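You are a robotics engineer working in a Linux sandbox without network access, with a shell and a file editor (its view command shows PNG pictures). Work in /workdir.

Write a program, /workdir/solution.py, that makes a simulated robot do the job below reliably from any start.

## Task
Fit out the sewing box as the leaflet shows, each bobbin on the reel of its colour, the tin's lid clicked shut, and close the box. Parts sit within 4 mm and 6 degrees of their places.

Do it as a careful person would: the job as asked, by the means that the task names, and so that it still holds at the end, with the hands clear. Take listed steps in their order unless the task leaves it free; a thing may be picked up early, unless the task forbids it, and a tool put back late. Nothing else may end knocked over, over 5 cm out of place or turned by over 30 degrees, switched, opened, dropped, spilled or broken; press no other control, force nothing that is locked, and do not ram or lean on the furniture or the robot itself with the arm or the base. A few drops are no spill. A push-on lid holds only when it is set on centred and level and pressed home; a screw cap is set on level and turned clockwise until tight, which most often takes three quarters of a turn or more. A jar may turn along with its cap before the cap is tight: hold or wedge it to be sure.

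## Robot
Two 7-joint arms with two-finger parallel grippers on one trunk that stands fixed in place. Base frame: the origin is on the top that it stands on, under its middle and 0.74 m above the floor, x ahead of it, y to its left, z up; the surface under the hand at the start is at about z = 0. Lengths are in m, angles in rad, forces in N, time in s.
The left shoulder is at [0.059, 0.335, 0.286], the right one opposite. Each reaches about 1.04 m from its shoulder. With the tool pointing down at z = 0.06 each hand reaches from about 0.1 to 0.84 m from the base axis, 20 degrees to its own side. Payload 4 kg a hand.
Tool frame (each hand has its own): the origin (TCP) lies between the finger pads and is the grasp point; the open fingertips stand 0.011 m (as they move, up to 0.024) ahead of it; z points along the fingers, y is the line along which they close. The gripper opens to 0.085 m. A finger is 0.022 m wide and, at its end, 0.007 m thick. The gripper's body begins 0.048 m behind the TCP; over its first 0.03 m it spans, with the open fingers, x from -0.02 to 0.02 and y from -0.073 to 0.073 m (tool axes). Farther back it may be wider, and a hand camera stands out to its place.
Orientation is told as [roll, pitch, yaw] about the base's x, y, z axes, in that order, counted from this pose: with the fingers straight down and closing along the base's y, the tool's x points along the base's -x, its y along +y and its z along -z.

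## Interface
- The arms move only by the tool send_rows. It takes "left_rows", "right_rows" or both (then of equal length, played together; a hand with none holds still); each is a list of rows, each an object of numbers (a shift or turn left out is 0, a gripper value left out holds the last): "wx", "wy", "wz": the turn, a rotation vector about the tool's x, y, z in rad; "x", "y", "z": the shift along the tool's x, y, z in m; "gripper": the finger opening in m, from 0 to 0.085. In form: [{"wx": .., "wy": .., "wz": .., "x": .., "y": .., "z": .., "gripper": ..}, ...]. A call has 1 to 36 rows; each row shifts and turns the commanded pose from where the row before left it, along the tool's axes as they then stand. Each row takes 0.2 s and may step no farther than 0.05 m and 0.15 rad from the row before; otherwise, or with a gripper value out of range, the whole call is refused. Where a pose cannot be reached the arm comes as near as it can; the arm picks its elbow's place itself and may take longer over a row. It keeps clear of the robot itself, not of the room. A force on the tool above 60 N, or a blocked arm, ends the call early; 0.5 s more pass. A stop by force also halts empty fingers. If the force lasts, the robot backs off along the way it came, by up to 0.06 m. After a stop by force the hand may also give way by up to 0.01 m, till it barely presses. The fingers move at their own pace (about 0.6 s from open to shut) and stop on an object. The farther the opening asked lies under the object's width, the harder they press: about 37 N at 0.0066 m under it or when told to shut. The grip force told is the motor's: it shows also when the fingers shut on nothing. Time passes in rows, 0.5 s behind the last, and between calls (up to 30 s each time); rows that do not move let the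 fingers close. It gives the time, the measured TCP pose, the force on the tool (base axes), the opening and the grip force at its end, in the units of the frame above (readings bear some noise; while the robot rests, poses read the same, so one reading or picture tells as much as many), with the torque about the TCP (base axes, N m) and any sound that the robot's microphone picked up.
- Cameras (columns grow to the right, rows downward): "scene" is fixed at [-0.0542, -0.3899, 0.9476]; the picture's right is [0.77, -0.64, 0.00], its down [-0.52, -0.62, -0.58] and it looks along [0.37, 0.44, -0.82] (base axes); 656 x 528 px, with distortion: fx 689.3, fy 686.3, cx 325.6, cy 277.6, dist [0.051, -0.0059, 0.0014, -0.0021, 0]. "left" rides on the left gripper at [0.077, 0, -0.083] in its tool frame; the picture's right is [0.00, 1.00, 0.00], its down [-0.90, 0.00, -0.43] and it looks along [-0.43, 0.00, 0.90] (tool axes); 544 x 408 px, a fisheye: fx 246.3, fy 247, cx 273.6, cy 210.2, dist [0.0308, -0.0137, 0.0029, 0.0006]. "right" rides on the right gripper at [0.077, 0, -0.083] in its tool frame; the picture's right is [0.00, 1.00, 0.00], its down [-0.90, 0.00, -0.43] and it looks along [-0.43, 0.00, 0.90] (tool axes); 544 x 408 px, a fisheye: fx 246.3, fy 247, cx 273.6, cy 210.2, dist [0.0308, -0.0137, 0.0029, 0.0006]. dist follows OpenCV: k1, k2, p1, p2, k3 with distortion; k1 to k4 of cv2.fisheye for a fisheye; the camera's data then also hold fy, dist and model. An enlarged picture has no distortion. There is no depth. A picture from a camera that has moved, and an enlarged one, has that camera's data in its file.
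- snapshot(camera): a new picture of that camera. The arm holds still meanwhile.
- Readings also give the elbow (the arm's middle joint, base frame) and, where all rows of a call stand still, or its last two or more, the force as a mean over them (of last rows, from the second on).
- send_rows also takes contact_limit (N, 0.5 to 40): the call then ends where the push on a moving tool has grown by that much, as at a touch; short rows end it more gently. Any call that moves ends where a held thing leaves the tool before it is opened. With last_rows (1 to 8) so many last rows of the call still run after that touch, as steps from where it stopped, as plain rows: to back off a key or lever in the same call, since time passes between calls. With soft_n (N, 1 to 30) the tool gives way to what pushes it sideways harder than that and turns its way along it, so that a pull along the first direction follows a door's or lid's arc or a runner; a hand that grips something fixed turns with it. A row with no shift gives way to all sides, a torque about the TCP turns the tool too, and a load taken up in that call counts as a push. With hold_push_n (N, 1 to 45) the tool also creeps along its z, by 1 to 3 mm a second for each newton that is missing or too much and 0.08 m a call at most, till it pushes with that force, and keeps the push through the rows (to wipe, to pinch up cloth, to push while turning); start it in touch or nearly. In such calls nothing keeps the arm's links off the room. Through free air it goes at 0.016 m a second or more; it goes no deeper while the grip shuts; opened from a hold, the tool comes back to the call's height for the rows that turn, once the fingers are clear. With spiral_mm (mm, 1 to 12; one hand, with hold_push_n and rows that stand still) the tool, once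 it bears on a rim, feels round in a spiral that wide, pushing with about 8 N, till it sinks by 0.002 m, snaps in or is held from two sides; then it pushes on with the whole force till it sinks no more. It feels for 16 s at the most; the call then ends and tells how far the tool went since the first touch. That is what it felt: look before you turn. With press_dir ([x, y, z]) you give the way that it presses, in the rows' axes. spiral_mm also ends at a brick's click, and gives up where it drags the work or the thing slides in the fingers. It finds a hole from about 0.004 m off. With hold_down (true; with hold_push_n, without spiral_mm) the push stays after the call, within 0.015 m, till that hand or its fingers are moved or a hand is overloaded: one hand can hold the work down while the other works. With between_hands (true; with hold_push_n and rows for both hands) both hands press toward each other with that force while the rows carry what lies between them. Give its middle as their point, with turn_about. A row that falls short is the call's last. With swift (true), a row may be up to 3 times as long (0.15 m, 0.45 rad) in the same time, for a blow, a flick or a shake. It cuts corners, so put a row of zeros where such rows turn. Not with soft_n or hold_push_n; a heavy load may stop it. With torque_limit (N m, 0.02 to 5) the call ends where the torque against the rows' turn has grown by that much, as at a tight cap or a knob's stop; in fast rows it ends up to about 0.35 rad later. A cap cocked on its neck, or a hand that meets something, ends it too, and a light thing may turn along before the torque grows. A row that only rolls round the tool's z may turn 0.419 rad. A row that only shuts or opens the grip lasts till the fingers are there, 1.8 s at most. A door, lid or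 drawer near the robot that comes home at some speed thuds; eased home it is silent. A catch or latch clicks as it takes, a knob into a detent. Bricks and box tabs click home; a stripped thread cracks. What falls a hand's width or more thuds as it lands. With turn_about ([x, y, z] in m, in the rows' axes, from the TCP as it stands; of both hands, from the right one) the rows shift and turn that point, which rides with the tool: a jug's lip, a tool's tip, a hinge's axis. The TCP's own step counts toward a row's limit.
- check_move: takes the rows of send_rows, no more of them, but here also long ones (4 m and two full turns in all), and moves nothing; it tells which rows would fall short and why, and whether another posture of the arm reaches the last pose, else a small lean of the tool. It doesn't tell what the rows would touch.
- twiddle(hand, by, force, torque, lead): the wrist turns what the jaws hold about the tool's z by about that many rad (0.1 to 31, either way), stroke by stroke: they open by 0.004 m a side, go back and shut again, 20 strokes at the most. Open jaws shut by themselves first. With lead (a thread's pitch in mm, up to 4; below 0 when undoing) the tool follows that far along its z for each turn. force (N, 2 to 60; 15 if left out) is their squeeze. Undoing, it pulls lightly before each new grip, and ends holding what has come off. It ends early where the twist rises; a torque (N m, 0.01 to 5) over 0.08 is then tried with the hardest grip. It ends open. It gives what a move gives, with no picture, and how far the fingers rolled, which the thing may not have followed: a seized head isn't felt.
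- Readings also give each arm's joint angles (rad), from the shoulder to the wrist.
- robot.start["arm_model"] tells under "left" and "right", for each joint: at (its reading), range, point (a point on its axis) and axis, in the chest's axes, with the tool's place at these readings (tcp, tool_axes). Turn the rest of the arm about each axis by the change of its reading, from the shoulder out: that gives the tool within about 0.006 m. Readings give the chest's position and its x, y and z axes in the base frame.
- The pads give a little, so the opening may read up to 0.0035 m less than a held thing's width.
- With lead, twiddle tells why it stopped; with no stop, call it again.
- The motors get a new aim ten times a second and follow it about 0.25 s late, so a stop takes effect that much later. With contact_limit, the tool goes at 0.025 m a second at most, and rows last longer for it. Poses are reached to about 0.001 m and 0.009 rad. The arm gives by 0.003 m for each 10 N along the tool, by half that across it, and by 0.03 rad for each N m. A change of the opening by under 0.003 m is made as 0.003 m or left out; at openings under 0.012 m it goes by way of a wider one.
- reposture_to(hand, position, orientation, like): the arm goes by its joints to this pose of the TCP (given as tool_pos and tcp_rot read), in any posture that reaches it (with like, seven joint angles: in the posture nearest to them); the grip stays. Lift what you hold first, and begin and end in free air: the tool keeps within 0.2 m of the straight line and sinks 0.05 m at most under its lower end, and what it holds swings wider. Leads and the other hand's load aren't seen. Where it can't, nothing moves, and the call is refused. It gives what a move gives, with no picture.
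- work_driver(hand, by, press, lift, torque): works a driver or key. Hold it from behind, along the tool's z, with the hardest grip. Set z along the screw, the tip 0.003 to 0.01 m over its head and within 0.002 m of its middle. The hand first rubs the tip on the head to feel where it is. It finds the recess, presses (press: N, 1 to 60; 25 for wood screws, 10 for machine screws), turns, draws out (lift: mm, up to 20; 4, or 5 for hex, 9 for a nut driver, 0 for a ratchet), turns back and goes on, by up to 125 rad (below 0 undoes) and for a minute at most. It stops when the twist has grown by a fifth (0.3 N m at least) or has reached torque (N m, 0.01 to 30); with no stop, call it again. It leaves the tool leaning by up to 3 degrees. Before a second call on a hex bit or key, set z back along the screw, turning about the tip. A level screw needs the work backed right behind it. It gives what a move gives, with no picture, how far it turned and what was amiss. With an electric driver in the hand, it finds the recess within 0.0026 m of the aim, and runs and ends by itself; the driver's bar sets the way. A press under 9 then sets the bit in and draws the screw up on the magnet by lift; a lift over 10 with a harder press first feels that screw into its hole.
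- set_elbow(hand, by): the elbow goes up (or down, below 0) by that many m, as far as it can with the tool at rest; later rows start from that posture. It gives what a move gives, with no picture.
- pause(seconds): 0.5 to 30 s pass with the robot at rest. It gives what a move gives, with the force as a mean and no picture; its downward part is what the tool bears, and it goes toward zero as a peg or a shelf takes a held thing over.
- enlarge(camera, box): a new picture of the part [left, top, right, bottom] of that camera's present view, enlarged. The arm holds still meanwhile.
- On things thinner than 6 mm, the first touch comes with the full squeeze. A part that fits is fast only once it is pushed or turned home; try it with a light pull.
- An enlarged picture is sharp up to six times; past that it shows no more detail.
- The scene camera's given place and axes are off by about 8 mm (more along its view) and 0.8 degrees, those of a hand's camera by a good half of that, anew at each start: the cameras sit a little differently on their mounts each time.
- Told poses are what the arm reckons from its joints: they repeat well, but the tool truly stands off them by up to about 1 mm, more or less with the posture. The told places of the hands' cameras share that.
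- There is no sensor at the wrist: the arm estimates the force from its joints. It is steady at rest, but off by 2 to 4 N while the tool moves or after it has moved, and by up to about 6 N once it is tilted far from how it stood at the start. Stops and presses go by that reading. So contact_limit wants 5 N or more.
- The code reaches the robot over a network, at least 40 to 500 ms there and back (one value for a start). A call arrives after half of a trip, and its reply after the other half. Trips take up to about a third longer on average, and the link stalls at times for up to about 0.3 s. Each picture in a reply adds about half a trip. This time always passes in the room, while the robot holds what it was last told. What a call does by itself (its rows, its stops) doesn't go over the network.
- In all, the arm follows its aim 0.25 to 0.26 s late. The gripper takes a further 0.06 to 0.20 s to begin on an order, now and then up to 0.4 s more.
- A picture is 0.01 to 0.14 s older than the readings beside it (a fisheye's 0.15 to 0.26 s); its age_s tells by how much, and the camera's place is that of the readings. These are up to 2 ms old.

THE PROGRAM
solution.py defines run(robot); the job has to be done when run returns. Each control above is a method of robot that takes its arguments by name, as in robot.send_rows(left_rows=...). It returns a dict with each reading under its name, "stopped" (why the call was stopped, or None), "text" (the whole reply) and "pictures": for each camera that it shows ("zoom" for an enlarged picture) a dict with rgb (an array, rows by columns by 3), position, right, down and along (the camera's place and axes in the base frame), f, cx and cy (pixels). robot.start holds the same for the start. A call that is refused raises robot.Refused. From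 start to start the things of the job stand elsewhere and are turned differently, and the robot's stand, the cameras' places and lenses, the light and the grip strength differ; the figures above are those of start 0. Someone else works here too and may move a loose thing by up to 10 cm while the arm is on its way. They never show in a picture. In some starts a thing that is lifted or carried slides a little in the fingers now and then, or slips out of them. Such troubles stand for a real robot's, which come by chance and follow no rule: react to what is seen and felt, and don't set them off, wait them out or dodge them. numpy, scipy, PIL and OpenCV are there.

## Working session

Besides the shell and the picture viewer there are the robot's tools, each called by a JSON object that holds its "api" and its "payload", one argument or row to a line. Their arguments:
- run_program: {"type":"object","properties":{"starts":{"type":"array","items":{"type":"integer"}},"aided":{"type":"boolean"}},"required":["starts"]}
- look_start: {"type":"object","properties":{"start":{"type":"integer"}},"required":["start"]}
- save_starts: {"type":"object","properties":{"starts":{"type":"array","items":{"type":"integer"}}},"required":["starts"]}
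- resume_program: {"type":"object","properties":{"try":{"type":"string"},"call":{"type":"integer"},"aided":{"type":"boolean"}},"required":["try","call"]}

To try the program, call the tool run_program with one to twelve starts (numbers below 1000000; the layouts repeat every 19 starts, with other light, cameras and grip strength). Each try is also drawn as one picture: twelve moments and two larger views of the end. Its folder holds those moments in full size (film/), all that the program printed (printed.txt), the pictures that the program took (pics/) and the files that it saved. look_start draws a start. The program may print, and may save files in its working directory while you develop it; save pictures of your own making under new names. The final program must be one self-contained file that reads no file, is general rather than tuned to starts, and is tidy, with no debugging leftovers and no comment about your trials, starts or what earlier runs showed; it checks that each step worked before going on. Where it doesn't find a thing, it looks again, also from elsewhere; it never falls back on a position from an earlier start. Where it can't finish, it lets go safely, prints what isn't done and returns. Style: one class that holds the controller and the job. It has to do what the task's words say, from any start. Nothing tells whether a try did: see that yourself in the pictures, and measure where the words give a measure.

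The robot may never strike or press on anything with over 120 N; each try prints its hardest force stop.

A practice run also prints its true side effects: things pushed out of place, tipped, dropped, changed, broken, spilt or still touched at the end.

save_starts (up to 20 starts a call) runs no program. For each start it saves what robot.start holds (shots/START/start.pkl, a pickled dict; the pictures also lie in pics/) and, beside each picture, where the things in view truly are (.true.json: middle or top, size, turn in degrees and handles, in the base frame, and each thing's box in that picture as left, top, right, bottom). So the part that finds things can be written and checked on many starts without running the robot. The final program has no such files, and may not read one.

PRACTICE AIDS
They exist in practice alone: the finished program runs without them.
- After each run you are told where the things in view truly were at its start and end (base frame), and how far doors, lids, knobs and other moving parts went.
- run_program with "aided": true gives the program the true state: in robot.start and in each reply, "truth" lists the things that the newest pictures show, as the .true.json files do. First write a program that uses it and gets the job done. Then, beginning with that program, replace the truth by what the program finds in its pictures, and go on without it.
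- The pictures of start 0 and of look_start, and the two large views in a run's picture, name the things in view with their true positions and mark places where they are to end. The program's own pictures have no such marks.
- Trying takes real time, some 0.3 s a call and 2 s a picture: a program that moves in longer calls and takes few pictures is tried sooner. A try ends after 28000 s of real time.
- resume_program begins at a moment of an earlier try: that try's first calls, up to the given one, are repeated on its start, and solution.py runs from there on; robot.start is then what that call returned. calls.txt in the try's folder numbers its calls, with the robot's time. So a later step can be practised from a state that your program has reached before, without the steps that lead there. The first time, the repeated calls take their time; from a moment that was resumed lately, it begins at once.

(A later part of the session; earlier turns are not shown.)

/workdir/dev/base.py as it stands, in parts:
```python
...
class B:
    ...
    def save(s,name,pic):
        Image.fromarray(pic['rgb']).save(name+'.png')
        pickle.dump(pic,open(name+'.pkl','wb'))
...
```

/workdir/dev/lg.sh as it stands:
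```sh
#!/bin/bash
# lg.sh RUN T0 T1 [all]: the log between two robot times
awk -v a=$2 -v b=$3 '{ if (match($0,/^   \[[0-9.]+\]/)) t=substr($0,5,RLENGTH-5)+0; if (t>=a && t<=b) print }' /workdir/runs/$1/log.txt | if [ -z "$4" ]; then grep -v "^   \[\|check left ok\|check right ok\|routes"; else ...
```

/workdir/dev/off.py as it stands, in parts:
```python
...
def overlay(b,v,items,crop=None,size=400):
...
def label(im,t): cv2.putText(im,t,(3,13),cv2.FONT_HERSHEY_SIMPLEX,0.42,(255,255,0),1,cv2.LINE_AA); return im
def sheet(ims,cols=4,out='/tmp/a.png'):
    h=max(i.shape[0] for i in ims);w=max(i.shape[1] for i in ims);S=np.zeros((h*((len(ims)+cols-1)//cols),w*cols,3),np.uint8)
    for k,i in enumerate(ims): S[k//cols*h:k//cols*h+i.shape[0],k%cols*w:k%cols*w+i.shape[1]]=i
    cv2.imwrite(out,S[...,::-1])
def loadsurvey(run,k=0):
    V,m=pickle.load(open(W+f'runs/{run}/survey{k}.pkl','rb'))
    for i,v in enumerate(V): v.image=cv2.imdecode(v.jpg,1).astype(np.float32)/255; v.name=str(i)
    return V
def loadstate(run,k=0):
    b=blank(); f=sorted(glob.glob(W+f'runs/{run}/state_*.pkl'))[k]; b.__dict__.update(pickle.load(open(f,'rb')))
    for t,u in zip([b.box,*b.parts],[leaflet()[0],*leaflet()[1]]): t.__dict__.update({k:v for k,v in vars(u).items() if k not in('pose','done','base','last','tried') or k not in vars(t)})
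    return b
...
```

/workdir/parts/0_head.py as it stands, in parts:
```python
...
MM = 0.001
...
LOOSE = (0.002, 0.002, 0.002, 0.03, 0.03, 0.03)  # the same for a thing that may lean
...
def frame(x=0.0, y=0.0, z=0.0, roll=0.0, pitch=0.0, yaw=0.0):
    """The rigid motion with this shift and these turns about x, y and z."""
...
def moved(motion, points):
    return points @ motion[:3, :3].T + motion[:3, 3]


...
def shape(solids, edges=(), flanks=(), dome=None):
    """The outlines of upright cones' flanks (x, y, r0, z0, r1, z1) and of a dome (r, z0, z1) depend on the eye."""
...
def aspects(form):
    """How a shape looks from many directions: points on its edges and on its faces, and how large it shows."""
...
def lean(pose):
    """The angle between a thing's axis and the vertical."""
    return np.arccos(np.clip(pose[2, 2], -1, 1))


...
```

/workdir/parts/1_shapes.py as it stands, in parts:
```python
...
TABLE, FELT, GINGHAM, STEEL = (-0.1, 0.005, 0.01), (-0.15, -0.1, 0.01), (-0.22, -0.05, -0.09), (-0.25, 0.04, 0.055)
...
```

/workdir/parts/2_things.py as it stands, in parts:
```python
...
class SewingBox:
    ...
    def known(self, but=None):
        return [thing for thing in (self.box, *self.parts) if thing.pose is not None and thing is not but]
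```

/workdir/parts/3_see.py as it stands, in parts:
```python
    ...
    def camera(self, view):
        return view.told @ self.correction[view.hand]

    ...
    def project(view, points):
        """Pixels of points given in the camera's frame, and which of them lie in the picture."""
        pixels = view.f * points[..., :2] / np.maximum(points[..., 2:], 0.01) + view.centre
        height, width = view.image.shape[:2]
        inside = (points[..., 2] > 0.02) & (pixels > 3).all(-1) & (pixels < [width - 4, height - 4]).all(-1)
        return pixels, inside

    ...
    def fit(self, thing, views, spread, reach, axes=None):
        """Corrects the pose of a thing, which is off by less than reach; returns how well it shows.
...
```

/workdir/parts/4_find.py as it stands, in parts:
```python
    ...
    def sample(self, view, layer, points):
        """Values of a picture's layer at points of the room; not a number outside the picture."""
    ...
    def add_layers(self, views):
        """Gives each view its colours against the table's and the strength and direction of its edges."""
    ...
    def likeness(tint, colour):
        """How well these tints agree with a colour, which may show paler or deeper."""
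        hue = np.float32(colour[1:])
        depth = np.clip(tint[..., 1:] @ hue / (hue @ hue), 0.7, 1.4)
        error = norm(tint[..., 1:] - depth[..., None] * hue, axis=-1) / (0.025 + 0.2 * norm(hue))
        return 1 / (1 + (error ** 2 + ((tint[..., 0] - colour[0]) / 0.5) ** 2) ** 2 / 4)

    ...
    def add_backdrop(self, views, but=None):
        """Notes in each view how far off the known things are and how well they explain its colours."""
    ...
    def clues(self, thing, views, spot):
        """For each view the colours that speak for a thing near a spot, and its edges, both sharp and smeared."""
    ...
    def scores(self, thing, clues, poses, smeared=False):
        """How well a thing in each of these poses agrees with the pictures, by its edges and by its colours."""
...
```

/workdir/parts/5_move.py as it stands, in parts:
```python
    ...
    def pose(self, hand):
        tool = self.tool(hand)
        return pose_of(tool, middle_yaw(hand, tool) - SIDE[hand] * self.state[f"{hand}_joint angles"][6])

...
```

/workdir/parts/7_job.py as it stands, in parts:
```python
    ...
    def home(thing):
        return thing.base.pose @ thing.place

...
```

{"api": "run_program", "payload": {
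  "starts": [35,36,39,43,48,49]
}}

```text
start 35: the program ran to its end; ended at 1153 s after 697 calls; force stops 0; side effects: none; picture: runs/027_start35/film.png
truly, at the start (base frame, m): sewing box middle [0.287, 0.19, 0.018], turned -93.0 degrees; long divider middle [0.468, 0.51, 0.026], turned -72.0 degrees; short divider middle [0.436, 0.499, 0.026], turned -72.0 degrees; short divider middle [0.403, 0.489, 0.026], turned -72.0 degrees; peg rail middle [0.348, -0.085, 0.034], turned -88.0 degrees; cotton reel middle [0.276, -0.103, 0.022], turned -174.0 degrees; full bobbin middle [0.516, -0.15, 0.006], turned 11.0 degrees; cotton reel middle [0.132, 0.057, 0.022], turned 76.0 degrees; full bobbin middle [0.593, -0.154, 0.006], turned 105.0 degrees; cotton reel middle [0.263, -0.035, 0.022], turned -178.0 degrees; full bobbin middle [0.147, 0.104, 0.006], turned -23.0 degrees; cotton reel middle [0.145, -0.023, 0.022], turned 103.0 degrees; full bobbin middle [0.085, -0.065, 0.006], turned 93.0 degrees; cotton reel middle [0.214, -0.179, 0.022], turned 65.0 degrees; full bobbin middle [0.459, -0.131, 0.006], turned -132.0 degrees; felt pincushion middle [0.435, -0.044, 0.018], turned 37.0 degrees
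truly, at the end (base frame, m): sewing box middle [0.288, 0.192, 0.018], turned -93.0 degrees; long divider middle [0.296, 0.191, 0.028], turned -93.0 degrees; short divider middle [0.26, 0.233, 0.028], turned -3.0 degrees; short divider middle [0.256, 0.153, 0.028], turned -3.0 degrees; peg rail middle [0.337, 0.19, 0.042], turned -93.0 degrees; cotton reel middle [0.342, 0.279, 0.038], turned -161.0 degrees; full bobbin middle [0.341, 0.28, 0.066], turned 8.0 degrees; cotton reel middle [0.339, 0.235, 0.038], turned 74.0 degrees; full bobbin middle [0.339, 0.235, 0.066], turned 102.0 degrees; cotton reel middle [0.337, 0.189, 0.038], turned -136.0 degrees; full bobbin middle [0.337, 0.19, 0.066], turned -26.0 degrees; cotton reel middle [0.334, 0.145, 0.038], turned 114.0 degrees; cotton reel middle [0.332, 0.099, 0.038], turned 78.0 degrees; full bobbin middle [0.332, 0.1, 0.066], turned -141.0 degrees; felt pincushion middle [0.255, 0.275, 0.026], turned 33.0 degrees; steel thimble middle [0.233, 0.195, 0.019], turned 138.0 degrees
At 820 s: the thimble isn't where it was
The job is done.

start 36: the program ran to its end; ended at 1507 s after 833 calls; force stops 0; side effects: none; picture: runs/027_start36/film.png
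truly, at the start (base frame, m): sewing box middle [0.313, 0.092, 0.018], turned -92.0 degrees; long divider middle [0.477, 0.336, 0.026], turned -93.0 degrees; short divider middle [0.443, 0.338, 0.026], turned -93.0 degrees; short divider middle [0.409, 0.34, 0.026], turned -93.0 degrees; peg rail middle [0.353, -0.194, 0.034], turned -90.0 degrees; cotton reel middle [0.062, -0.18, 0.022], turned 83.0 degrees; full bobbin middle [0.411, -0.331, 0.006], turned 167.0 degrees; cotton reel middle [0.123, -0.256, 0.022], turned -27.0 degrees; full bobbin middle [0.262, -0.261, 0.006], turned 178.0 degrees; cotton reel middle [0.282, -0.391, 0.022], turned 2.0 degrees; full bobbin middle [0.264, -0.163, 0.006], turned 176.0 degrees; cotton reel middle [0.105, 0.163, 0.022], turned -49.0 degrees; full bobbin middle [0.415, -0.257, 0.006], turned 98.0 degrees; cotton reel middle [0.477, 0.046, 0.022], turned -102.0 degrees; full bobbin middle [0.201, -0.089, 0.006], turned 16.0 degrees; felt pincushion middle [0.464, 0.123, 0.018], turned 155.0 degrees
truly, at the end (base frame, m): sewing box middle [0.312, 0.092, 0.018], turned -92.0 degrees; long divider middle [0.32, 0.091, 0.028], turned -92.0 degrees; short divider middle [0.283, 0.132, 0.028], turned -2.0 degrees; short divider middle [0.281, 0.052, 0.028], turned -2.0 degrees; peg rail middle [0.362, 0.089, 0.042], turned -92.0 degrees; full bobbin middle [0.365, 0.179, 0.066], turned -120.0 degrees; cotton reel middle [0.363, 0.133, 0.038], turned -14.0 degrees; full bobbin middle [0.364, 0.134, 0.066], turned 175.0 degrees; cotton reel middle [0.362, 0.089, 0.038], turned -46.0 degrees; full bobbin middle [0.362, 0.089, 0.066], turned 174.0 degrees; full bobbin middle [0.36, 0.043, 0.066], turned 94.0 degrees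; cotton reel middle [0.36, -0.001, 0.038], turned -74.0 degrees; full bobbin middle [0.359, -0.001, 0.066], turned 14.0 degrees; felt pincushion middle [0.279, 0.172, 0.026], turned 146.0 degrees; steel thimble middle [0.257, 0.093, 0.019], turned 111.0 degrees; needle case middle [0.293, 0.093, 0.037], turned -39.0 degrees
At 263 s: the left short divider has slipped out of the fingers
At 472 s: the peg rail has slipped out of the fingers
At 605 s: the red reel isn't between the fingers
At 1172 s: the pincushion has slipped out of the fingers
The job is done.

start 39: the program ran to its end; ended at 1024 s after 622 calls; force stops 0; side effects: none; picture: runs/027_start39/film.png
truly, at the start (base frame, m): sewing box middle [0.285, 0.185, 0.018], turned -90.0 degrees; long divider middle [0.456, 0.473, 0.026], turned -67.0 degrees; short divider middle [0.425, 0.46, 0.026], turned -67.0 degrees; short divider middle [0.394, 0.447, 0.026], turned -67.0 degrees; peg rail middle [0.319, -0.12, 0.034], turned -87.0 degrees; cotton reel middle [0.44, -0.118, 0.022], turned -133.0 degrees; full bobbin middle [0.47, 0.277, 0.006], turned 109.0 degrees; cotton reel middle [0.236, -0.05, 0.022], turned -142.0 degrees; full bobbin middle [0.093, 0.042, 0.006], turned 88.0 degrees; cotton reel middle [0.117, -0.014, 0.022], turned 90.0 degrees; full bobbin middle [0.134, -0.224, 0.006], turned -40.0 degrees; cotton reel middle [0.401, 0.017, 0.022], turned 98.0 degrees; full bobbin middle [0.136, 0.03, 0.006], turned -118.0 degrees; cotton reel middle [0.149, -0.114, 0.022], turned -177.0 degrees; full bobbin middle [0.486, 0.161, 0.006], turned 18.0 degrees; felt pincushion middle [0.124, 0.115, 0.018], turned -2.0 degrees
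truly, at the end (base frame, m): sewing box middle [0.284, 0.185, 0.018], turned -90.0 degrees; long divider middle [0.292, 0.185, 0.028], turned -90.0 degrees; short divider middle [0.254, 0.145, 0.028], turned 0.0 degrees; short divider middle [0.254, 0.225, 0.028], turned 0.0 degrees; peg rail middle [0.333, 0.185, 0.042], turned -90.0 degrees; cotton reel middle [0.334, 0.275, 0.038], turned -133.0 degrees; full bobbin middle [0.334, 0.275, 0.066], turned 109.0 degrees; cotton reel middle [0.333, 0.23, 0.038], turned -142.0 degrees; cotton reel middle [0.333, 0.184, 0.038], turned 15.0 degrees; cotton reel middle [0.334, 0.14, 0.038], turned 143.0 degrees; full bobbin middle [0.333, 0.14, 0.066], turned -118.0 degrees; cotton reel middle [0.333, 0.094, 0.038], turned -162.0 degrees; full bobbin middle [0.333, 0.095, 0.066], turned 6.0 degrees; felt pincushion middle [0.247, 0.265, 0.026], turned -137.0 degrees; steel thimble middle [0.229, 0.185, 0.019], turned 26.0 degrees; needle case middle [0.264, 0.185, 0.037], turned 61.0 degrees
The job is done.

start 43: the program ran to its end; ended at 1304 s after 718 calls; force stops 0; side effects: none; picture: runs/027_start43/film.png
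truly, at the start (base frame, m): sewing box middle [0.285, 0.185, 0.018], turned -90.0 degrees; long divider middle [0.482, 0.449, 0.026], turned -74.0 degrees; short divider middle [0.45, 0.439, 0.026], turned -74.0 degrees; short divider middle [0.417, 0.43, 0.026], turned -74.0 degrees; peg rail middle [0.331, -0.108, 0.034], turned -89.0 degrees; cotton reel middle [0.151, -0.017, 0.022], turned -175.0 degrees; full bobbin middle [0.141, 0.226, 0.006], turned 130.0 degrees; cotton reel middle [0.546, -0.093, 0.022], turned 111.0 degrees; full bobbin middle [0.122, -0.211, 0.006], turned 16.0 degrees; cotton reel middle [0.065, -0.117, 0.022], turned 164.0 degrees; full bobbin middle [0.49, 0.09, 0.006], turned -39.0 degrees; cotton reel middle [0.399, -0.217, 0.022], turned 47.0 degrees; full bobbin middle [0.112, -0.168, 0.006], turned -163.0 degrees; cotton reel middle [0.105, 0.151, 0.022], turned -75.0 degrees; full bobbin middle [0.445, 0.099, 0.006], turned 109.0 degrees; felt pincushion middle [0.57, -0.18, 0.018], turned -70.0 degrees
truly, at the end (base frame, m): sewing box middle [0.285, 0.183, 0.018], turned -90.0 degrees; long divider middle [0.293, 0.183, 0.028], turned -89.0 degrees; short divider middle [0.254, 0.223, 0.028], turned 1.0 degrees; short divider middle [0.255, 0.143, 0.028], turned 0.0 degrees; peg rail middle [0.334, 0.184, 0.042], turned -90.0 degrees; cotton reel middle [0.335, 0.273, 0.038], turned 140.0 degrees; full bobbin middle [0.334, 0.274, 0.066], turned 130.0 degrees; cotton reel middle [0.334, 0.229, 0.038], turned 80.0 degrees; full bobbin middle [0.334, 0.229, 0.066], turned 1.0 degrees; cotton reel middle [0.334, 0.183, 0.038], turned -124.0 degrees; full bobbin middle [0.334, 0.184, 0.066], turned -34.0 degrees;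 cotton reel middle [0.333, 0.139, 0.038], turned 62.0 degrees; full bobbin middle [0.334, 0.138, 0.066], turned -163.0 degrees; cotton reel middle [0.334, 0.094, 0.038], turned -157.0 degrees; full bobbin middle [0.333, 0.094, 0.066], turned 112.0 degrees; felt pincushion middle [0.248, 0.264, 0.026], turned -84.0 degrees
At 753 s: the green bobbin has slipped out of the fingers
At 927 s: the needle case has slipped out of the fingers
The job is done.

start 48: the program ran to its end; ended at 3319 s after 1645 calls; force stops 0; side effects: none; picture: runs/027_start48/film.png
truly, at the start (base frame, m): sewing box middle [0.224, 0.161, 0.018], turned 179.0 degrees; long divider middle [0.497, 0.438, 0.026], turned -84.0 degrees; short divider middle [0.463, 0.435, 0.026], turned -84.0 degrees; short divider middle [0.429, 0.431, 0.026], turned -84.0 degrees; peg rail middle [0.322, -0.099, 0.034], turned -88.0 degrees; cotton reel middle [0.457, 0.168, 0.022], turned 74.0 degrees; full bobbin middle [0.24, -0.132, 0.006], turned 81.0 degrees; cotton reel middle [0.022, -0.199, 0.022], turned -129.0 degrees; full bobbin middle [0.479, -0.03, 0.006], turned 5.0 degrees; cotton reel middle [0.516, -0.126, 0.022], turned 110.0 degrees; full bobbin middle [0.083, -0.05, 0.006], turned -169.0 degrees; cotton reel middle [0.142, 0.007, 0.022], turned -112.0 degrees; full bobbin middle [0.225, -0.029, 0.006], turned -100.0 degrees; cotton reel middle [0.511, -0.076, 0.022], turned -86.0 degrees; full bobbin middle [0.126, -0.159, 0.006], turned -65.0 degrees; felt pincushion middle [0.464, 0.27, 0.018], turned 93.0 degrees
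truly, at the end (base frame, m): sewing box middle [0.224, 0.162, 0.018], turned 179.0 degrees; long divider middle [0.224, 0.154, 0.028], turned 179.0 degrees; short divider middle [0.264, 0.191, 0.028], turned -91.0 degrees; short divider middle [0.184, 0.193, 0.028], turned -91.0 degrees; peg rail middle [0.222, 0.113, 0.042], turned -2.0 degrees; cotton reel middle [0.313, 0.109, 0.038], turned 88.0 degrees; full bobbin middle [0.313, 0.11, 0.066], turned 79.0 degrees; cotton reel middle [0.268, 0.112, 0.038], turned 124.0 degrees; full bobbin middle [0.268, 0.112, 0.066], turned 1.0 degrees; cotton reel middle [0.223, 0.114, 0.038], turned -161.0 degrees; full bobbin middle [0.223, 0.113, 0.066], turned -172.0 degrees; cotton reel middle [0.177, 0.115, 0.038], turned 112.0 degrees; full bobbin middle [0.178, 0.115, 0.066], turned -102.0 degrees; cotton reel middle [0.132, 0.116, 0.038], turned -73.0 degrees; full bobbin middle [0.132, 0.116, 0.066], turned -103.0 degrees; felt pincushion middle [0.464, 0.27, 0.018], turned 93.0 degrees
At 536 s: the left short divider has slipped out of the fingers
At 711 s: the peg rail isn't where it was
At 940 s: the green reel doesn't sit in its place
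At 1397 s: the right arm fell short of its goal
At 1427 s: the thimble has slipped out of the fingers
At 1515 s: the thimble isn't where it was
At 2164 s: the thimble is not to be seen
At 2724 s: the thimble is not to be seen
At 3298 s: the thimble is not to be seen
Not in place: thimble, pincushion, button tin, tin lid, box lid

start 49: the program ran to its end; ended at 1190 s after 638 calls; force stops 0; side effects: none; picture: runs/027_start49/film.png
truly, at the start (base frame, m): sewing box middle [0.253, 0.166, 0.018], turned 112.0 degrees; long divider middle [0.448, 0.433, 0.026], turned -95.0 degrees; short divider middle [0.414, 0.436, 0.026], turned -95.0 degrees; short divider middle [0.38, 0.439, 0.026], turned -95.0 degrees; peg rail middle [0.345, -0.145, 0.034], turned -90.0 degrees; cotton reel middle [0.068, -0.068, 0.022], turned -76.0 degrees; full bobbin middle [0.268, -0.215, 0.006], turned 113.0 degrees; cotton reel middle [0.431, 0.184, 0.022], turned -141.0 degrees; full bobbin middle [0.222, -0.2, 0.006], turned 175.0 degrees; cotton reel middle [0.228, -0.056, 0.022], turned -146.0 degrees; full bobbin middle [0.429, -0.105, 0.006], turned -79.0 degrees; cotton reel middle [0.235, -0.134, 0.022], turned -57.0 degrees; full bobbin middle [0.443, -0.26, 0.006], turned 1.0 degrees; cotton reel middle [0.452, 0.071, 0.022], turned 99.0 degrees; full bobbin middle [0.444, 0.123, 0.006], turned 26.0 degrees; felt pincushion middle [0.475, 0.254, 0.018], turned -97.0 degrees
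truly, at the end (base frame, m): sewing box middle [0.253, 0.166, 0.018], turned 112.0 degrees; long divider middle [0.245, 0.163, 0.028], turned -69.0 degrees; short divider middle [0.296, 0.14, 0.028], turned -158.0 degrees; short divider middle [0.267, 0.215, 0.028], turned -158.0 degrees; peg rail middle [0.209, 0.148, 0.042], turned -69.0 degrees; cotton reel middle [0.241, 0.063, 0.038], turned -100.0 degrees; full bobbin middle [0.241, 0.063, 0.066], turned 104.0 degrees; cotton reel middle [0.225, 0.105, 0.038], turned -150.0 degrees; full bobbin middle [0.226, 0.106, 0.066], turned 166.0 degrees; cotton reel middle [0.21, 0.148, 0.038], turned 145.0 degrees; full bobbin middle [0.21, 0.148, 0.066], turned -58.0 degrees; cotton reel middle [0.193, 0.19, 0.038], turned -81.0 degrees; full bobbin middle [0.194, 0.19, 0.066], turned 7.0 degrees; cotton reel middle [0.178, 0.231, 0.038], turned 89.0 degrees; full bobbin middle [0.178, 0.232, 0.066], turned 32.0 degrees; felt pincushion middle [0.317, 0.105, 0.026], turned -90.0 degrees
The job is done.
```

```bash
cd /workdir; bash dev/lg.sh 027_start48 1360 1640 all | grep -v -E '^\s+check' | cut -c1-175 | head -130
```

```text
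   [1361.0] r 18  [ 0.4856  0.0578  0.1322  0.004   0.     -1.415 ] F [0.0, -1.5, -0.9] w 0.0284 J [ 0.7  0.8 -0.1  0.1]  
  fit#95 needle case [-0.1 -0.6  0.   0.   0.   0. ] [0.48] at [484.1  57.6   4.5] -171.11
   [1363.1] r 3  [ 0.4837  0.0575  0.1075  0.004   0.     -1.415 ] F [0.2, -1.5, 0.4] w 0.0284 J [ 0.7  0.8 -0.1  0.1]  
   [1366.1] r 12 {'contac': 7} [ 0.4838  0.0575  0.0526  0.004   0.     -1.415 ] F [0.6, -1.3, 0.6] w 0.0284 J [ 0.7  0.9 -0.1  0.1]  
   [1367.5] r 2  [ 0.4838  0.0576  0.0527  0.004   0.     -1.415 ] F [0.7, -1.4, 0.7] w 0.0175 J [ 0.7  0.9 -0.1  0.1]  
  fit#96 needle case [ 0.2  0.6  0.   0.   0.  -0. ] [0.41] at [484.1  58.1   4.5] -171.11
   [1369.8] r 8  [ 0.484   0.0583  0.1432 -0.     -0.004  -1.417 ] F [-0.6, -2.0, -2.3] w 0.0175 J [ 0.7  0.8 -0.2  0.1]  
   [1372.3] r 9  [ 0.225   0.182   0.1534 -0.003   0.     -1.586 ] F [-0.2, -1.3, -2.8] w 0.0175 J [ 1.2  0.7 -0.1  0.1]  
  fit#97 needle case [-0.1 -0.1 -0.1 -2.4 10.8  0. ] [0.54] at [225.  182.7 105.3] -180.91
  grip 0.54 0.61 [ 0.  -0.7 -1.6] [ 0.005 -0.023 -0.   ]
  fit#98 box [-1.5  0.2 -0.4  0.   0.   0.3] [0.81] at [223.1 162.2  -0.1] -180.96
   [1374.9] r 7  [ 0.2236  0.1823  0.0741  0.002   0.005  -1.586 ] F [0.7, -3.0, 0.2] w 0.0175 J [ 1.2  0.8 -0.1  0.1]  
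   [1376.9] r 7 {'contac': 9} [ 0.2231  0.1831  0.0665  0.007   0.     -1.587 ] F [0.2, -1.4, 0.9] w 0.0175 J [ 1.2  0.8 -0.1  0.1]  
  lower 10 [ 0.   1.4  0.6  3.   0.  -0.1]
   [1380.1] r 13  [ 0.2231  0.1823  0.0662  0.002   0.002  -1.587 ] F [0.7, 0.0, 0.0] w 0.0175 J [ 1.2  0.8 -0.1  0.1]  
   [1382.2] r 8 {'contac': 9} [ 0.2231  0.1823  0.061   0.003   0.002  -1.587 ] F [0.5, -2.2, 8.1] w 0.0175 J [ 1.2  0.8 -0.1  0.1]  
  lower 0 [ 0.   0.6  4.6 -1.   2.  -0.1]
   [1385.6] r 14  [ 0.2234  0.1827  0.0608  0.003   0.002  -1.587 ] F [-0.7, -3.0, 9.6] w 0.0175 J [ 1.2  0.8 -0.1  0.1]  
   [1387.0] r 4 {'contac': 9} [ 0.2234  0.1833  0.0609  0.005   0.005  -1.586 ] F [-0.3, -4.0, 16.5] w 0.0175 J [ 1.2  0.8 -0.1  0.1]  
  lower 0 [0.3 1.6 4.5 1.  5.  0.9]
   [1391.6] r 20  [ 0.2237  0.1835  0.06    0.005   0.009  -1.585 ] F [-0.1, -1.7, 17.5] w 0.0175 J [ 1.2  0.8 -0.1  0.1]  
   [1393.0] r 4 {'contac': 9} [ 0.2235  0.1835  0.0591  0.005   0.003  -1.584 ] F [0.1, -0.9, 20.5] w 0.0175 J [ 1.2  0.8 -0.1  0.1]  
  lower 0 [0.4 1.8 2.7 1.  3.  2.9]
  fit#99 needle case [-0.3  0.1  0.2 -1.1 -0.1  0. ] [0.54] at [224.1 183.8  10.7] -180.79
  grip 0.54 0.62 [ 0.1 -2.5  5.4] [ 0.    -0.038 -0.   ]
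  rise 2.7 [-1.9  0.4]
   [1395.0] r 2  [ 0.2233  0.1831  0.0591  0.003   0.003  -1.584 ] F [0.7, -1.5, 1.2] w 0.0265 J [ 1.2  0.8 -0.1  0.1]  
   [1397.0] r 7  [ 0.2231  0.1797  0.1269  0.005  -0.009  -1.585 ] F [1.1, -1.0, -0.4] w 0.0265 J [ 1.2  0.7 -0.1  0.1]  
  TROUBLE the right arm fell short of its goal 
   [1398.3] r 2  [ 0.2231  0.1797  0.1268  0.005  -0.009  -1.585 ] F [1.2, -1.1, -0.4] w 0.0348 J [ 1.2  0.7 -0.1  0.1]  
   [1400.3] r 7  [ 0.2228  0.18    0.2064  0.005  -0.009  -1.585 ] F [1.8, -2.1, 0.6] w 0.0343 J [ 1.2  0.6 -0.1  0.1]  
   [1402.1] r 6  [ 0.2222  0.1796  0.3804  0.005  -0.007  -1.585 ] F [-0.3, -2.4, -0.6] w 0.0343 J [ 1.2  0.6 -0.1  0.1]  
   [1408.4] r reposture  [ 0.4202 -0.2799  0.3803 -0.002   0.002  -0.805 ] F [1.3, -0.4, -0.7] w 0.0343 J [ 0.   0.1 -0.1  0. ]  
=== needle case t=1408.4 real=1924
=== thimble t=1408.4 real=1924
  plan thimble right [0.393 0.239 0.039 0.    0.    0.114] [ 0.224  0.218  0.043  0.     0.    -1.326] 1.66
   [1413.3] r 16  [ 0.3907  0.2385  0.1187  0.002  -0.007   0.117 ] F [1.0, -1.1, 1.0] w 0.0297 J [ 0.9  1.  -0.4  0.4]  
  fit#100 thimble [-1.3 -2.8  0.   0.   0.   0. ] [0.38] at [391.5 235.7   3.7] -98.48
   [1414.6] r 3  [ 0.3915  0.2356  0.0937 -0.004  -0.002   0.117 ] F [1.0, -0.6, 0.2] w 0.0297 J [ 0.9  1.1 -0.4  0.4]  
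   [1417.6] r 12 {'contac': 7} [ 0.3913  0.2356  0.0387 -0.004  -0.002   0.117 ] F [0.2, -0.6, 1.9] w 0.0297 J [ 0.9  1.1 -0.4  0.4]  
   [1418.8] r 2  [0.3918 0.2354 0.039  0.     0.002  0.119 ] F [2.1, -1.1, 1.4] w 0.0173 J [ 0.9  1.1 -0.4  0.4]  
  fit#101 thimble [-1.9 -0.1  0.   0.   0.  -0. ] [0.46] at [389.6 235.3   3.7] -98.48
   [1421.1] r 8  [0.3912 0.2356 0.1289 0.002  0.002  0.119 ] F [1.1, -2.4, -0.7] w 0.0173 J [ 0.9  1.  -0.4  0.4]  
   [1424.4] r 13  [ 0.2234  0.2181  0.1395  0.002   0.002  -1.324 ] F [0.6, -0.4, -0.3] w 0.0173 J [ 1.2  0.8 -0.1  0.1]  
  fit#102 thimble [ -1.1   0.6   1.1  -0.8 -14.    0. ] [0.49] at [224.  219.  103.1] -181.16
  grip 0.49 0.62 [ 1.4 -2.4 -3.2] [ 0.009 -0.026  0.   ]
  fit#103 box [-0.5 -0.   0.4  0.   0.  -1.4] [0.73] at [222.6 162.1   0.3] -181.04
   [1427.1] r 7  [ 0.2237  0.2162  0.0656  0.002   0.002  -1.323 ] F [0.7, -0.2, 0.1] w 0.0 J [ 1.2  0.9 -0.1  0.1] STOP row 7 (right hand): the held thing left the tool 
  TROUBLE the thimble has slipped out of the fingers 
   [1428.3] r 2  [ 0.2237  0.2161  0.0655  0.002   0.002  -1.323 ] F [0.5, -0.6, 0.5] w 0.0081 J [ 1.2  0.9 -0.1  0.1]  
   [1430.2] r 7  [ 0.2235  0.2157  0.1459  0.002   0.002  -1.323 ] F [1.1, -2.9, -0.2] w 0.0081 J [ 1.2  0.8 -0.1  0.1]  
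   [1432.4] r 7  [ 0.2236  0.216   0.3797  0.002   0.002  -1.323 ] F [1.1, -2.3, 0.5] w 0.0081 J [ 1.2  0.7 -0.1  0.1]  
   [1438.0] r reposture  [ 0.42   -0.2807  0.38    0.003   0.004  -0.8   ] F [1.1, -0.3, 0.8] w 0.0081 J [ 0.   0.1 -0.1  0. ]  
=== thimble t=1438.0 real=1960
   [1443.5] r 24  [ 0.2845  0.1836  0.1971  0.009   0.007  -3.6682] F [0.9, -2.8, 0.6] w 0.0853 J [ 1.2  0.7  0.  -0. ]  
   [1448.2] r 18  [ 0.2225  0.2883  0.1999  0.003   0.     -1.573 ] F [-0.4, -2.5, -1.1] w 0.0853 J [ 1.2  0.9 -0.4  0.3]  
   [1453.3] r 20  [0.1632 0.1832 0.1998 0.004  0.     0.525 ] F [0.3, -0.6, -0.7] w 0.0853 J [ 0.9  0.8 -0.9  0.6]  
   [1459.5] r 26  [ 0.2837  0.2541  0.2003  0.003   0.002  -2.615 ] F [-0.2, 0.5, 1.0] w 0.0853 J [ 1.1  0.9 -0.2  0.1]  
  survey19 8 views
  guess thimble 0.2 [369. 136.  11.] 1.54
   [1470.3] r 22  [0.3303 0.1361 0.11   0.005  0.002  0.    ] F [-0.5, -1.1, -1.4] w 0.0853 J [ 0.6  0.9 -0.8  0.7]  
   [1478.4] r 36  [ 0.3876  0.1025  0.1108  0.002   0.004  -4.1892] F [0.0, -1.6, -0.1] w 0.0853 J [ 1.1  0.7  0.3 -0.2]  
   [1482.9] r 18  [ 0.3875  0.169   0.1104  0.002   0.     -2.094 ] F [2.3, -2.5, -0.3] w 0.0853 J [ 0.9  0.9 -0.3  0.2]  
  survey20 3 views
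  examined thimble 0.06 0.31 [0.37] 0.24 238 False [367. 137.   8.] 1.93
  examined thimble 0.05 0.35 [0.42] 0.28 272 False [368. 126.  11.] 1.95
  examined thimble 0.05 0.24 [0.58] 0.21 220 False [373. 145.  10.] 1.33
  examined thimble 0.05 0.24 [0.43] 0.2 240 False [367. 115.   9.] 1.94
  examined thimble 0.04 0.27 [0.48] 0.22 278 False [373. 155.  20.] 1.95
  plan thimble left [ 0.384  0.125  0.026  0.    -0.75   3.135] [ 0.235 -0.095  0.021  0.     1.2    0.785] 4.44
  sweep [-7, 8, 3, 3]
  plan thimble left [ 0.384  0.125  0.026  0.    -0.75   3.135] [ 0.239 -0.099  0.021  0.     1.2    0.524] 4.45
  sweep [-7, 8, 3, -5]
  plan thimble left [ 0.384  0.125  0.029  0.    -0.75   3.135] [ 0.312 -0.07   0.02   0.     1.2    1.047] 4.48
  sweep [-8, 8, 2, 2]
  plan thimble left [ 0.384  0.125  0.026  0.    -0.75   3.135] [ 0.241 -0.104  0.021 -0.     1.2    0.262] 5.07
  sweep [-7, 8, 3, -30]
  plan thimble left [ 0.382  0.125  0.029  0.    -0.45   3.135] [ 0.316 -0.014  0.039  0.     0.4    3.927] 2.38
   [1507.9] r 15  [ 0.4202 -0.28    0.3807  0.002  -0.004  -0.801 ] F [0.5, -2.5, -1.0] w 0.0853 J [-0.3  0.1 -0.5  0.1]  
   [1510.3] r 9  [ 0.3006 -0.55    0.3493  0.003   0.003  -1.3   ] F [0.4, -0.9, -1.9] w 0.0853 J [-0.8  0.  -0.  -0. ]  
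   [1515.1] l 20  [ 0.4155  0.1241  0.1003 -0.004  -0.457   3.131 ] F [-1.2, -1.1, 0.6] w 0.0284 J [ 0.4  0.8  0.  -0.2]  
  fit#104 thimble [-1.4  0.5  0.   0.   0.  12.6] [0.06] at [357.  126.   13.4] -269.63
  TROUBLE the thimble isn't where it was 
   [1516.9] l 2  [ 0.4152  0.1242  0.1006 -0.002  -0.455   3.129 ] F [-1.0, -1.3, -0.2] w 0.0365 J [ 0.4  0.8  0.  -0.2]  
   [1518.8] l 7  [ 0.45    0.1244  0.1731 -0.002  -0.455   3.131 ] F [-0.7, -1.6, -0.3] w 0.0365 J [ 0.4  0.7  0.  -0.2]  
   [1522.4] l 7  [ 0.4473  0.1251  0.3781  0.014  -0.433   3.126 ] F [-1.9, -2.5, 0.0] w 0.0365 J [ 0.1  0.7 -0.6  0.1]  
   [1531.3] l reposture  [0.4196 0.2799 0.3798 0.002  0.002  0.805 ] F [-0.2, 0.1, -0.4] w 0.0365 J [-0.   0.1 -0.2  0. ]  
=== thimble t=1531.3 real=2079
   [1533.9] l 9  [ 0.3074  0.0913  0.1997  0.002  -0.002   0.513 ] F [-0.6, 0.7, -0.8] w 0.0848 J [ 0.4  0.2 -0.4  0.1]  
   [1537.7] l 14  [ 0.4031  0.0656  0.1999 -0.004   0.      2.096 ] F [-1.5, 0.7, -0.5] w 0.0848 J [ 0.6  0.4 -0.1  0. ]  
   [1541.4] l 14  [ 0.4288  0.1611  0.1999  0.     -0.004   3.6652] F [0.7, 0.6, 0.2] w 0.0848 J [ 0.7  0.4  0.3 -0.1]  
   [1545.2] l 14  [ 0.3331  0.1863  0.2003  0.005  -0.003   5.2342] F [0.8, -0.7, -0.5] w 0.0848 J [ 1.   0.1  0.6 -0.1]  
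  survey21 8 views
  guess thimble 0.11 [501. 263.   9.] 1.63
   [1558.9] l 34  [0.4818 0.2299 0.1104 0.002  0.002  1.047 ] F [-0.9, 0.3, 0.5] w 0.0848 J [ 0.   0.6 -0.3  0.2]  
   [1565.8] l 30  [0.5011 0.3013 0.1105 0.005  0.     4.7142] F [-2.1, 0.7, 0.0] w 0.0848 J [ 0.5  0.6  0.7 -0.5]  
   [1568.6] l 10  [0.467  0.2825 0.1107 0.     0.     5.7582] F [-0.7, 1.6, -0.2] w 0.0848 J [ 0.8  0.7  1.  -0.7]  
  survey22 3 views
  examined thimble 0.07 0.17 [0.31] 0.13 250 False [496. 259.  19.] 1.45
  examined thimble 0.05 0.14 [0.39] 0.11 227 False [499. 277.  17.] 1.17
  examined thimble 0.05 0.16 [0.38] 0.12 253 False [520. 294.   6.] 2.15
  examined thimble 0.05 0.2 [0.37] 0.15 251 False [519. 279.   7.] 2.17
  examined thimble 0.04 0.28 [0.25] 0.2 291 False [519. 255.   7.] 2.19
  guess thimble 0.1 [346. 266.  10.] 1.56
   [1582.9] l 34  [ 0.3465  0.2273  0.1107 -0.002  -0.002   1.573 ] F [0.8, 0.9, -0.7] w 0.0848 J [ 0.2  0.3 -0.1  0.1]  
   [1587.3] l 18  [ 0.3798  0.2853  0.111   0.005  -0.005   3.6652] F [-1.3, 1.1, 0.3] w 0.0848 J [ 0.5  0.4  0.5 -0.3]  
   [1591.8] l 18  [0.3132 0.2851 0.1112 0.003  0.004  5.7632] F [-1.2, 1.0, -1.1] w 0.0848 J [ 1.   0.4  1.1 -0.6]  
  survey23 3 views
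  examined thimble 0.06 0.18 [0.28] 0.13 238 False [334. 269.  10.] 1.92
  examined thimble 0.05 0.16 [0.24] 0.11 240 False [325. 269.   9.] 1.92
  examined thimble 0.05 0.13 [0.25] 0.09 202 False [345. 269.   8.] 1.89
  examined thimble 0.04 0.14 [0.34] 0.11 237 False [354. 269.  11.] 1.92
  examined thimble 0.03 0.15 [0.31] 0.12 190 False [353. 270.  11.] 1.21
  guess thimble 0.1 [439. -80.   9.] 1.74
   [1609.6] l 36  [ 0.3923 -0.0427  0.1107  0.     -0.003   1.291 ] F [-0.3, 1.1, 0.0] w 0.0848 J [ 0.7  0.7 -0.2  0.2]  
   [1611.6] l 7  [ 0.4056 -0.0994  0.1103  0.     -0.002   0.524 ] F [0.6, 1.4, -0.9] w 0.0848 J [ 0.7  0.8 -0.4  0.3]  
   [1616.0] l 18  [ 0.4721 -0.0988  0.1101 -0.003   0.      2.616 ] F [-0.9, -0.1, -0.3] w 0.0848 J [ 0.9  0.8  0.1 -0.1]  
   [1620.4] l 18  [ 0.4389 -0.0415  0.1103  0.     -0.005   4.7092] F [0.0, -1.0, -0.8] w 0.0848 J [ 1.1  0.8  0.7 -0.5]  
  survey24 3 views
  examined thimble 0.04 0.15 [0.3] 0.11 276 False [431. -73.  25.] 2.08
  examined thimble 0.04 0.12 [0.45] 0.1 242 False [439. -87.   9.] 1.88
  examined thimble 0.04 0.17 [0.4] 0.13 276 False [440. -84.  10.] 1.97
  examined thimble 0.03 0.11 [0.4] 0.09 232 False [444. -87.  16.] 1.09
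  examined thimble 0.02 0.08 [0.39] 0.06 258 False [445. -86.  12.] 2.81
   [1629.1] l 28  [0.45   0.5    0.3508 0.002  0.002  1.302 ] F [-0.4, 0.1, 0.1] w 0.0848 J [-0.2  0.3  0.3 -0.1]  
   [1632.4] l 12  [0.3302 0.5599 0.3513 0.002  0.002  2.702 ] F [0.7, 0.8, -0.5] w 0.0848 J [-0.2  0.1  0.5 -0.1]  
   [1635.5] l 10  [0.2797 0.2492 0.3498 0.     0.     3.8012] F [0.1, 1.7, -1.2] w 0.0848 J [-0.7 -0.3 -0.7 -0.2]  
   [1636.5] l 2  [ 0.28    0.2499  0.38    0.002  -0.002   3.8012] F [0.2, 0.6, -1.0] w 0.0848 J [-0.7 -0.3 -0.7 -0.2]  
```

View /workdir/runs/027_start48/film.png

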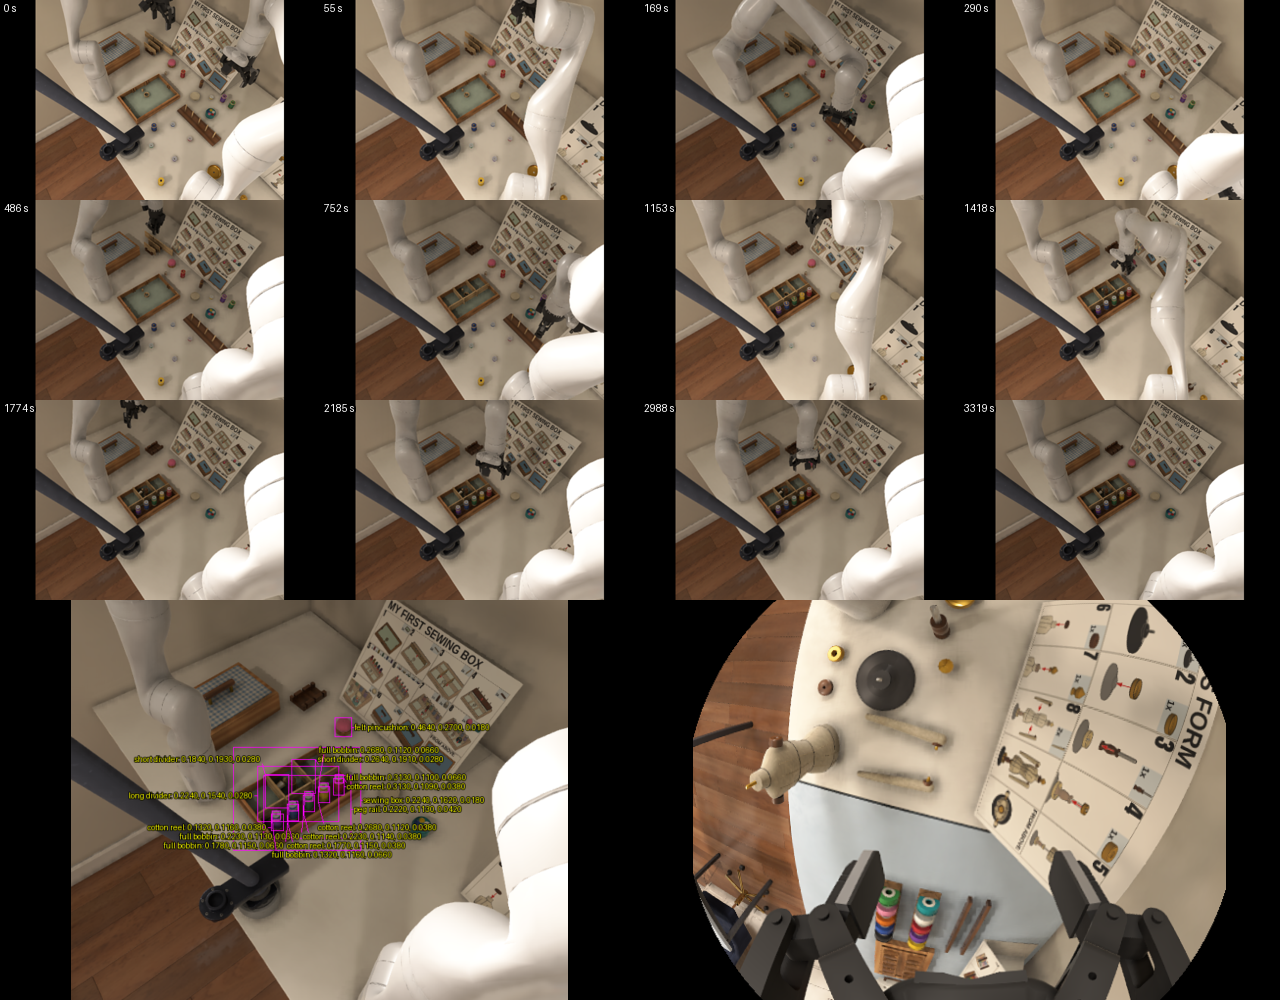

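```bash
cd /workdir; cat > dev/t57.py <<'E'
exec(open('/workdir/dev/off.py').read())
run=sys.argv[1]; k=int(sys.argv[2]); T=float(sys.argv[3]); name=sys.argv[4]
fs=sorted(glob.glob(W+f'runs/{run}/state_*.pkl')); ts=[float(f.split('_')[-1][:-4]) for f in fs]
b=loadstate(run,int(np.argmin(abs(np.array(ts)-T)))); V=loadsurvey(run,k)
t=[p for p in b.parts if p.name==name][0]; spot=moved(b.home(t),t.shape.middle); print(spot, t.last is not None and t.last[:3,3])
ims=[]
for v in V:
    px,ins=b.project(v,moved(inv(b.camera(v)),spot))
    if ins:
        s=4; M=np.array([[s,0,200-s*px[0]],[0,s,200-s*px[1]]]); im=cv2.warpAffine((v.image*255).astype(np.uint8),M,(400,400),flags=cv2.INTER_CUBIC)
        ims.append(label(np.clip(im*(220/np.percentile(im,99)),0,255).astype(np.uint8)[::-1,::-1].copy(),v.name))
sheet(ims,4)
E
python3 dev/t57.py 027_start48 19 1438 thimble
```

```text
[0.22358316 0.21813433 0.01925556] [0.22334373 0.21834009 0.03031683]
```

View /tmp/a.png

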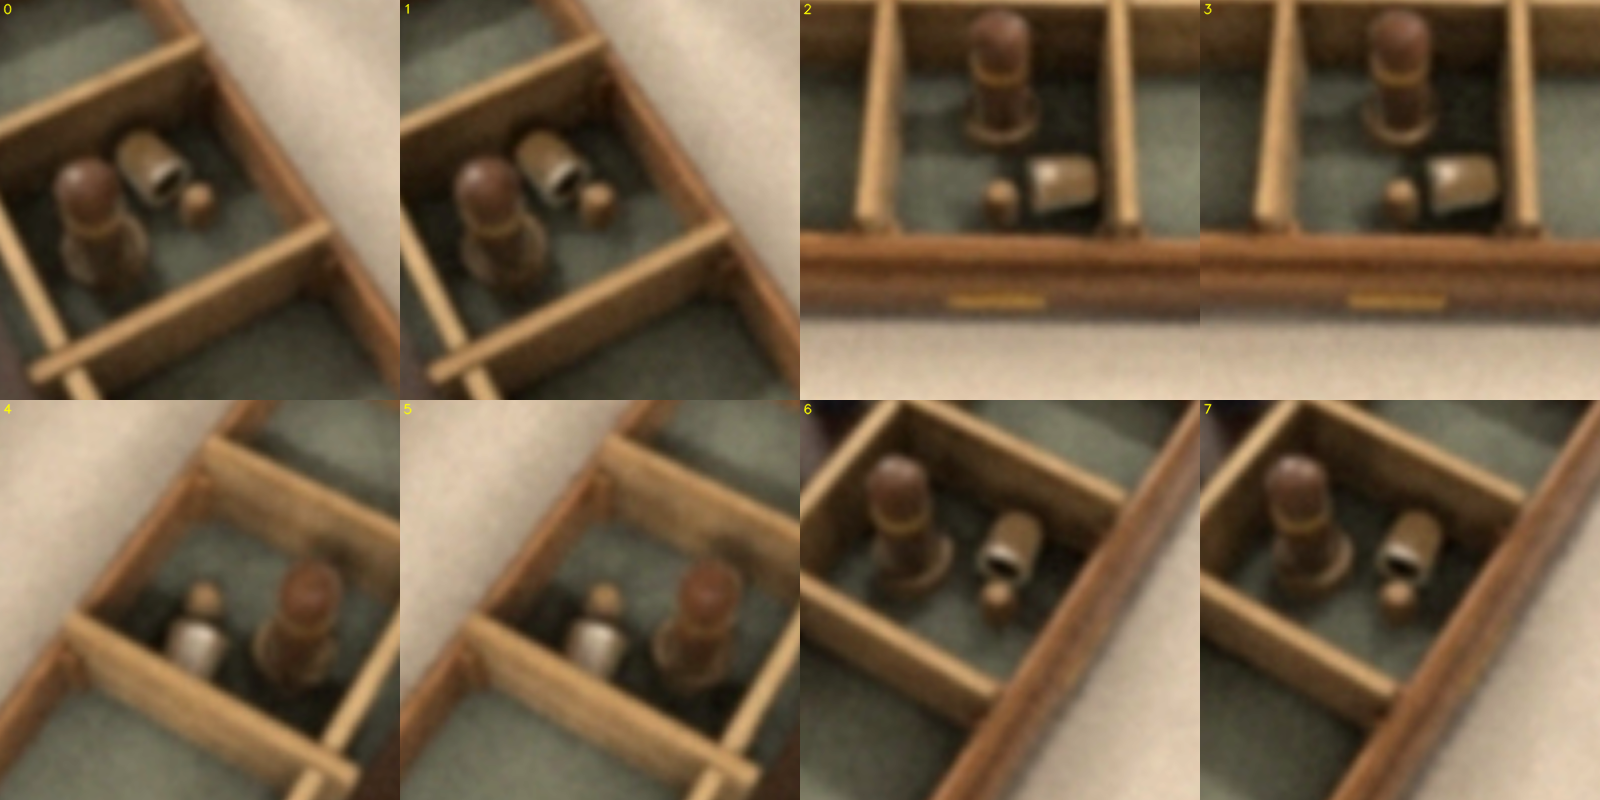

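```bash
cd /workdir; cat > dev/t58.py <<'E'
exec(open('/workdir/dev/off.py').read())
run='027_start48'
fs=sorted(glob.glob(W+f'runs/{run}/state_*.pkl')); ts=[float(f.split('_')[-1][:-4]) for f in fs]
b=loadstate(run,int(np.argmin(abs(np.array(ts)-1438)))); V=loadsurvey(run,19); b.add_layers(V)
t=[p for p in b.parts if p.name=='thimble'][0]
res=[]
for x in (-58,-54,-50):
  for yaw in (-0.2,0,0.2):
    t.pose=b.box.pose@frame(x*MM,-21*MM,17.3*MM,yaw=-np.pi/2+yaw)@frame(pitch=np.pi/2+0.08)@frame(*-t.shape.middle)
    s=b.fit(t,V,LOOSE,0.003); res.append((s,t.pose))
s,t.pose=max(res,key=lambda r:r[0]); print(np.round([r[0] for r in res],2), moved(inv(b.box.pose)@t.pose,t.shape.middle), lean(t.pose))
np.save('/tmp/thimble48.npy',t.pose)
ims=[overlay(b,v,[(t.shape,t.pose,b.known(t))],30,300) for v in V[::2]]
sheet(ims,4)
b.add_backdrop(V,t)
looks=aspects(t.shape)
for v in V[::2]:
    eye=moved(inv(t.pose),b.camera(v)[:3,3])-t.shape.middle; k=(looks.sights@eye).argmax()
    p=moved(t.pose,looks.points[k,48:]); ti=b.sample(v,v.tint,p); ex=b.sample(v,v.explained,p)
    print(np.round(np.nanpercentile(ti,[15,50,85],axis=0).T,2).tolist(), np.nanmean(ex).round(2), np.nanmean(b.likeness(ti,STEEL)).round(2))
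print(b.scores(t,b.clues(t,V,t.pose[:3,3]),t.pose[None]))
E
python3 dev/t58.py
```

```text
[0.61 0.61 0.61 0.58 0.6  0.57 0.76 0.8  0.81] [-0.04759933 -0.02211283  0.01683307] 1.5074312841647786
[[-1.17, -0.73, -0.63], [0.07, 0.12, 0.17], [0.13, 0.22, 0.36]] 0.69 0.1
[[-0.77, -0.56, -0.35], [0.06, 0.11, 0.16], [0.07, 0.17, 0.26]] 0.62 0.24
[[-0.6, -0.37, -0.14], [0.03, 0.09, 0.15], [0.02, 0.1, 0.24]] 0.54 0.46
[[-1.01, -0.72, -0.46], [0.03, 0.11, 0.18], [0.04, 0.18, 0.26]] 0.66 0.19
[[0.36674429]
 [0.10076688]]
```

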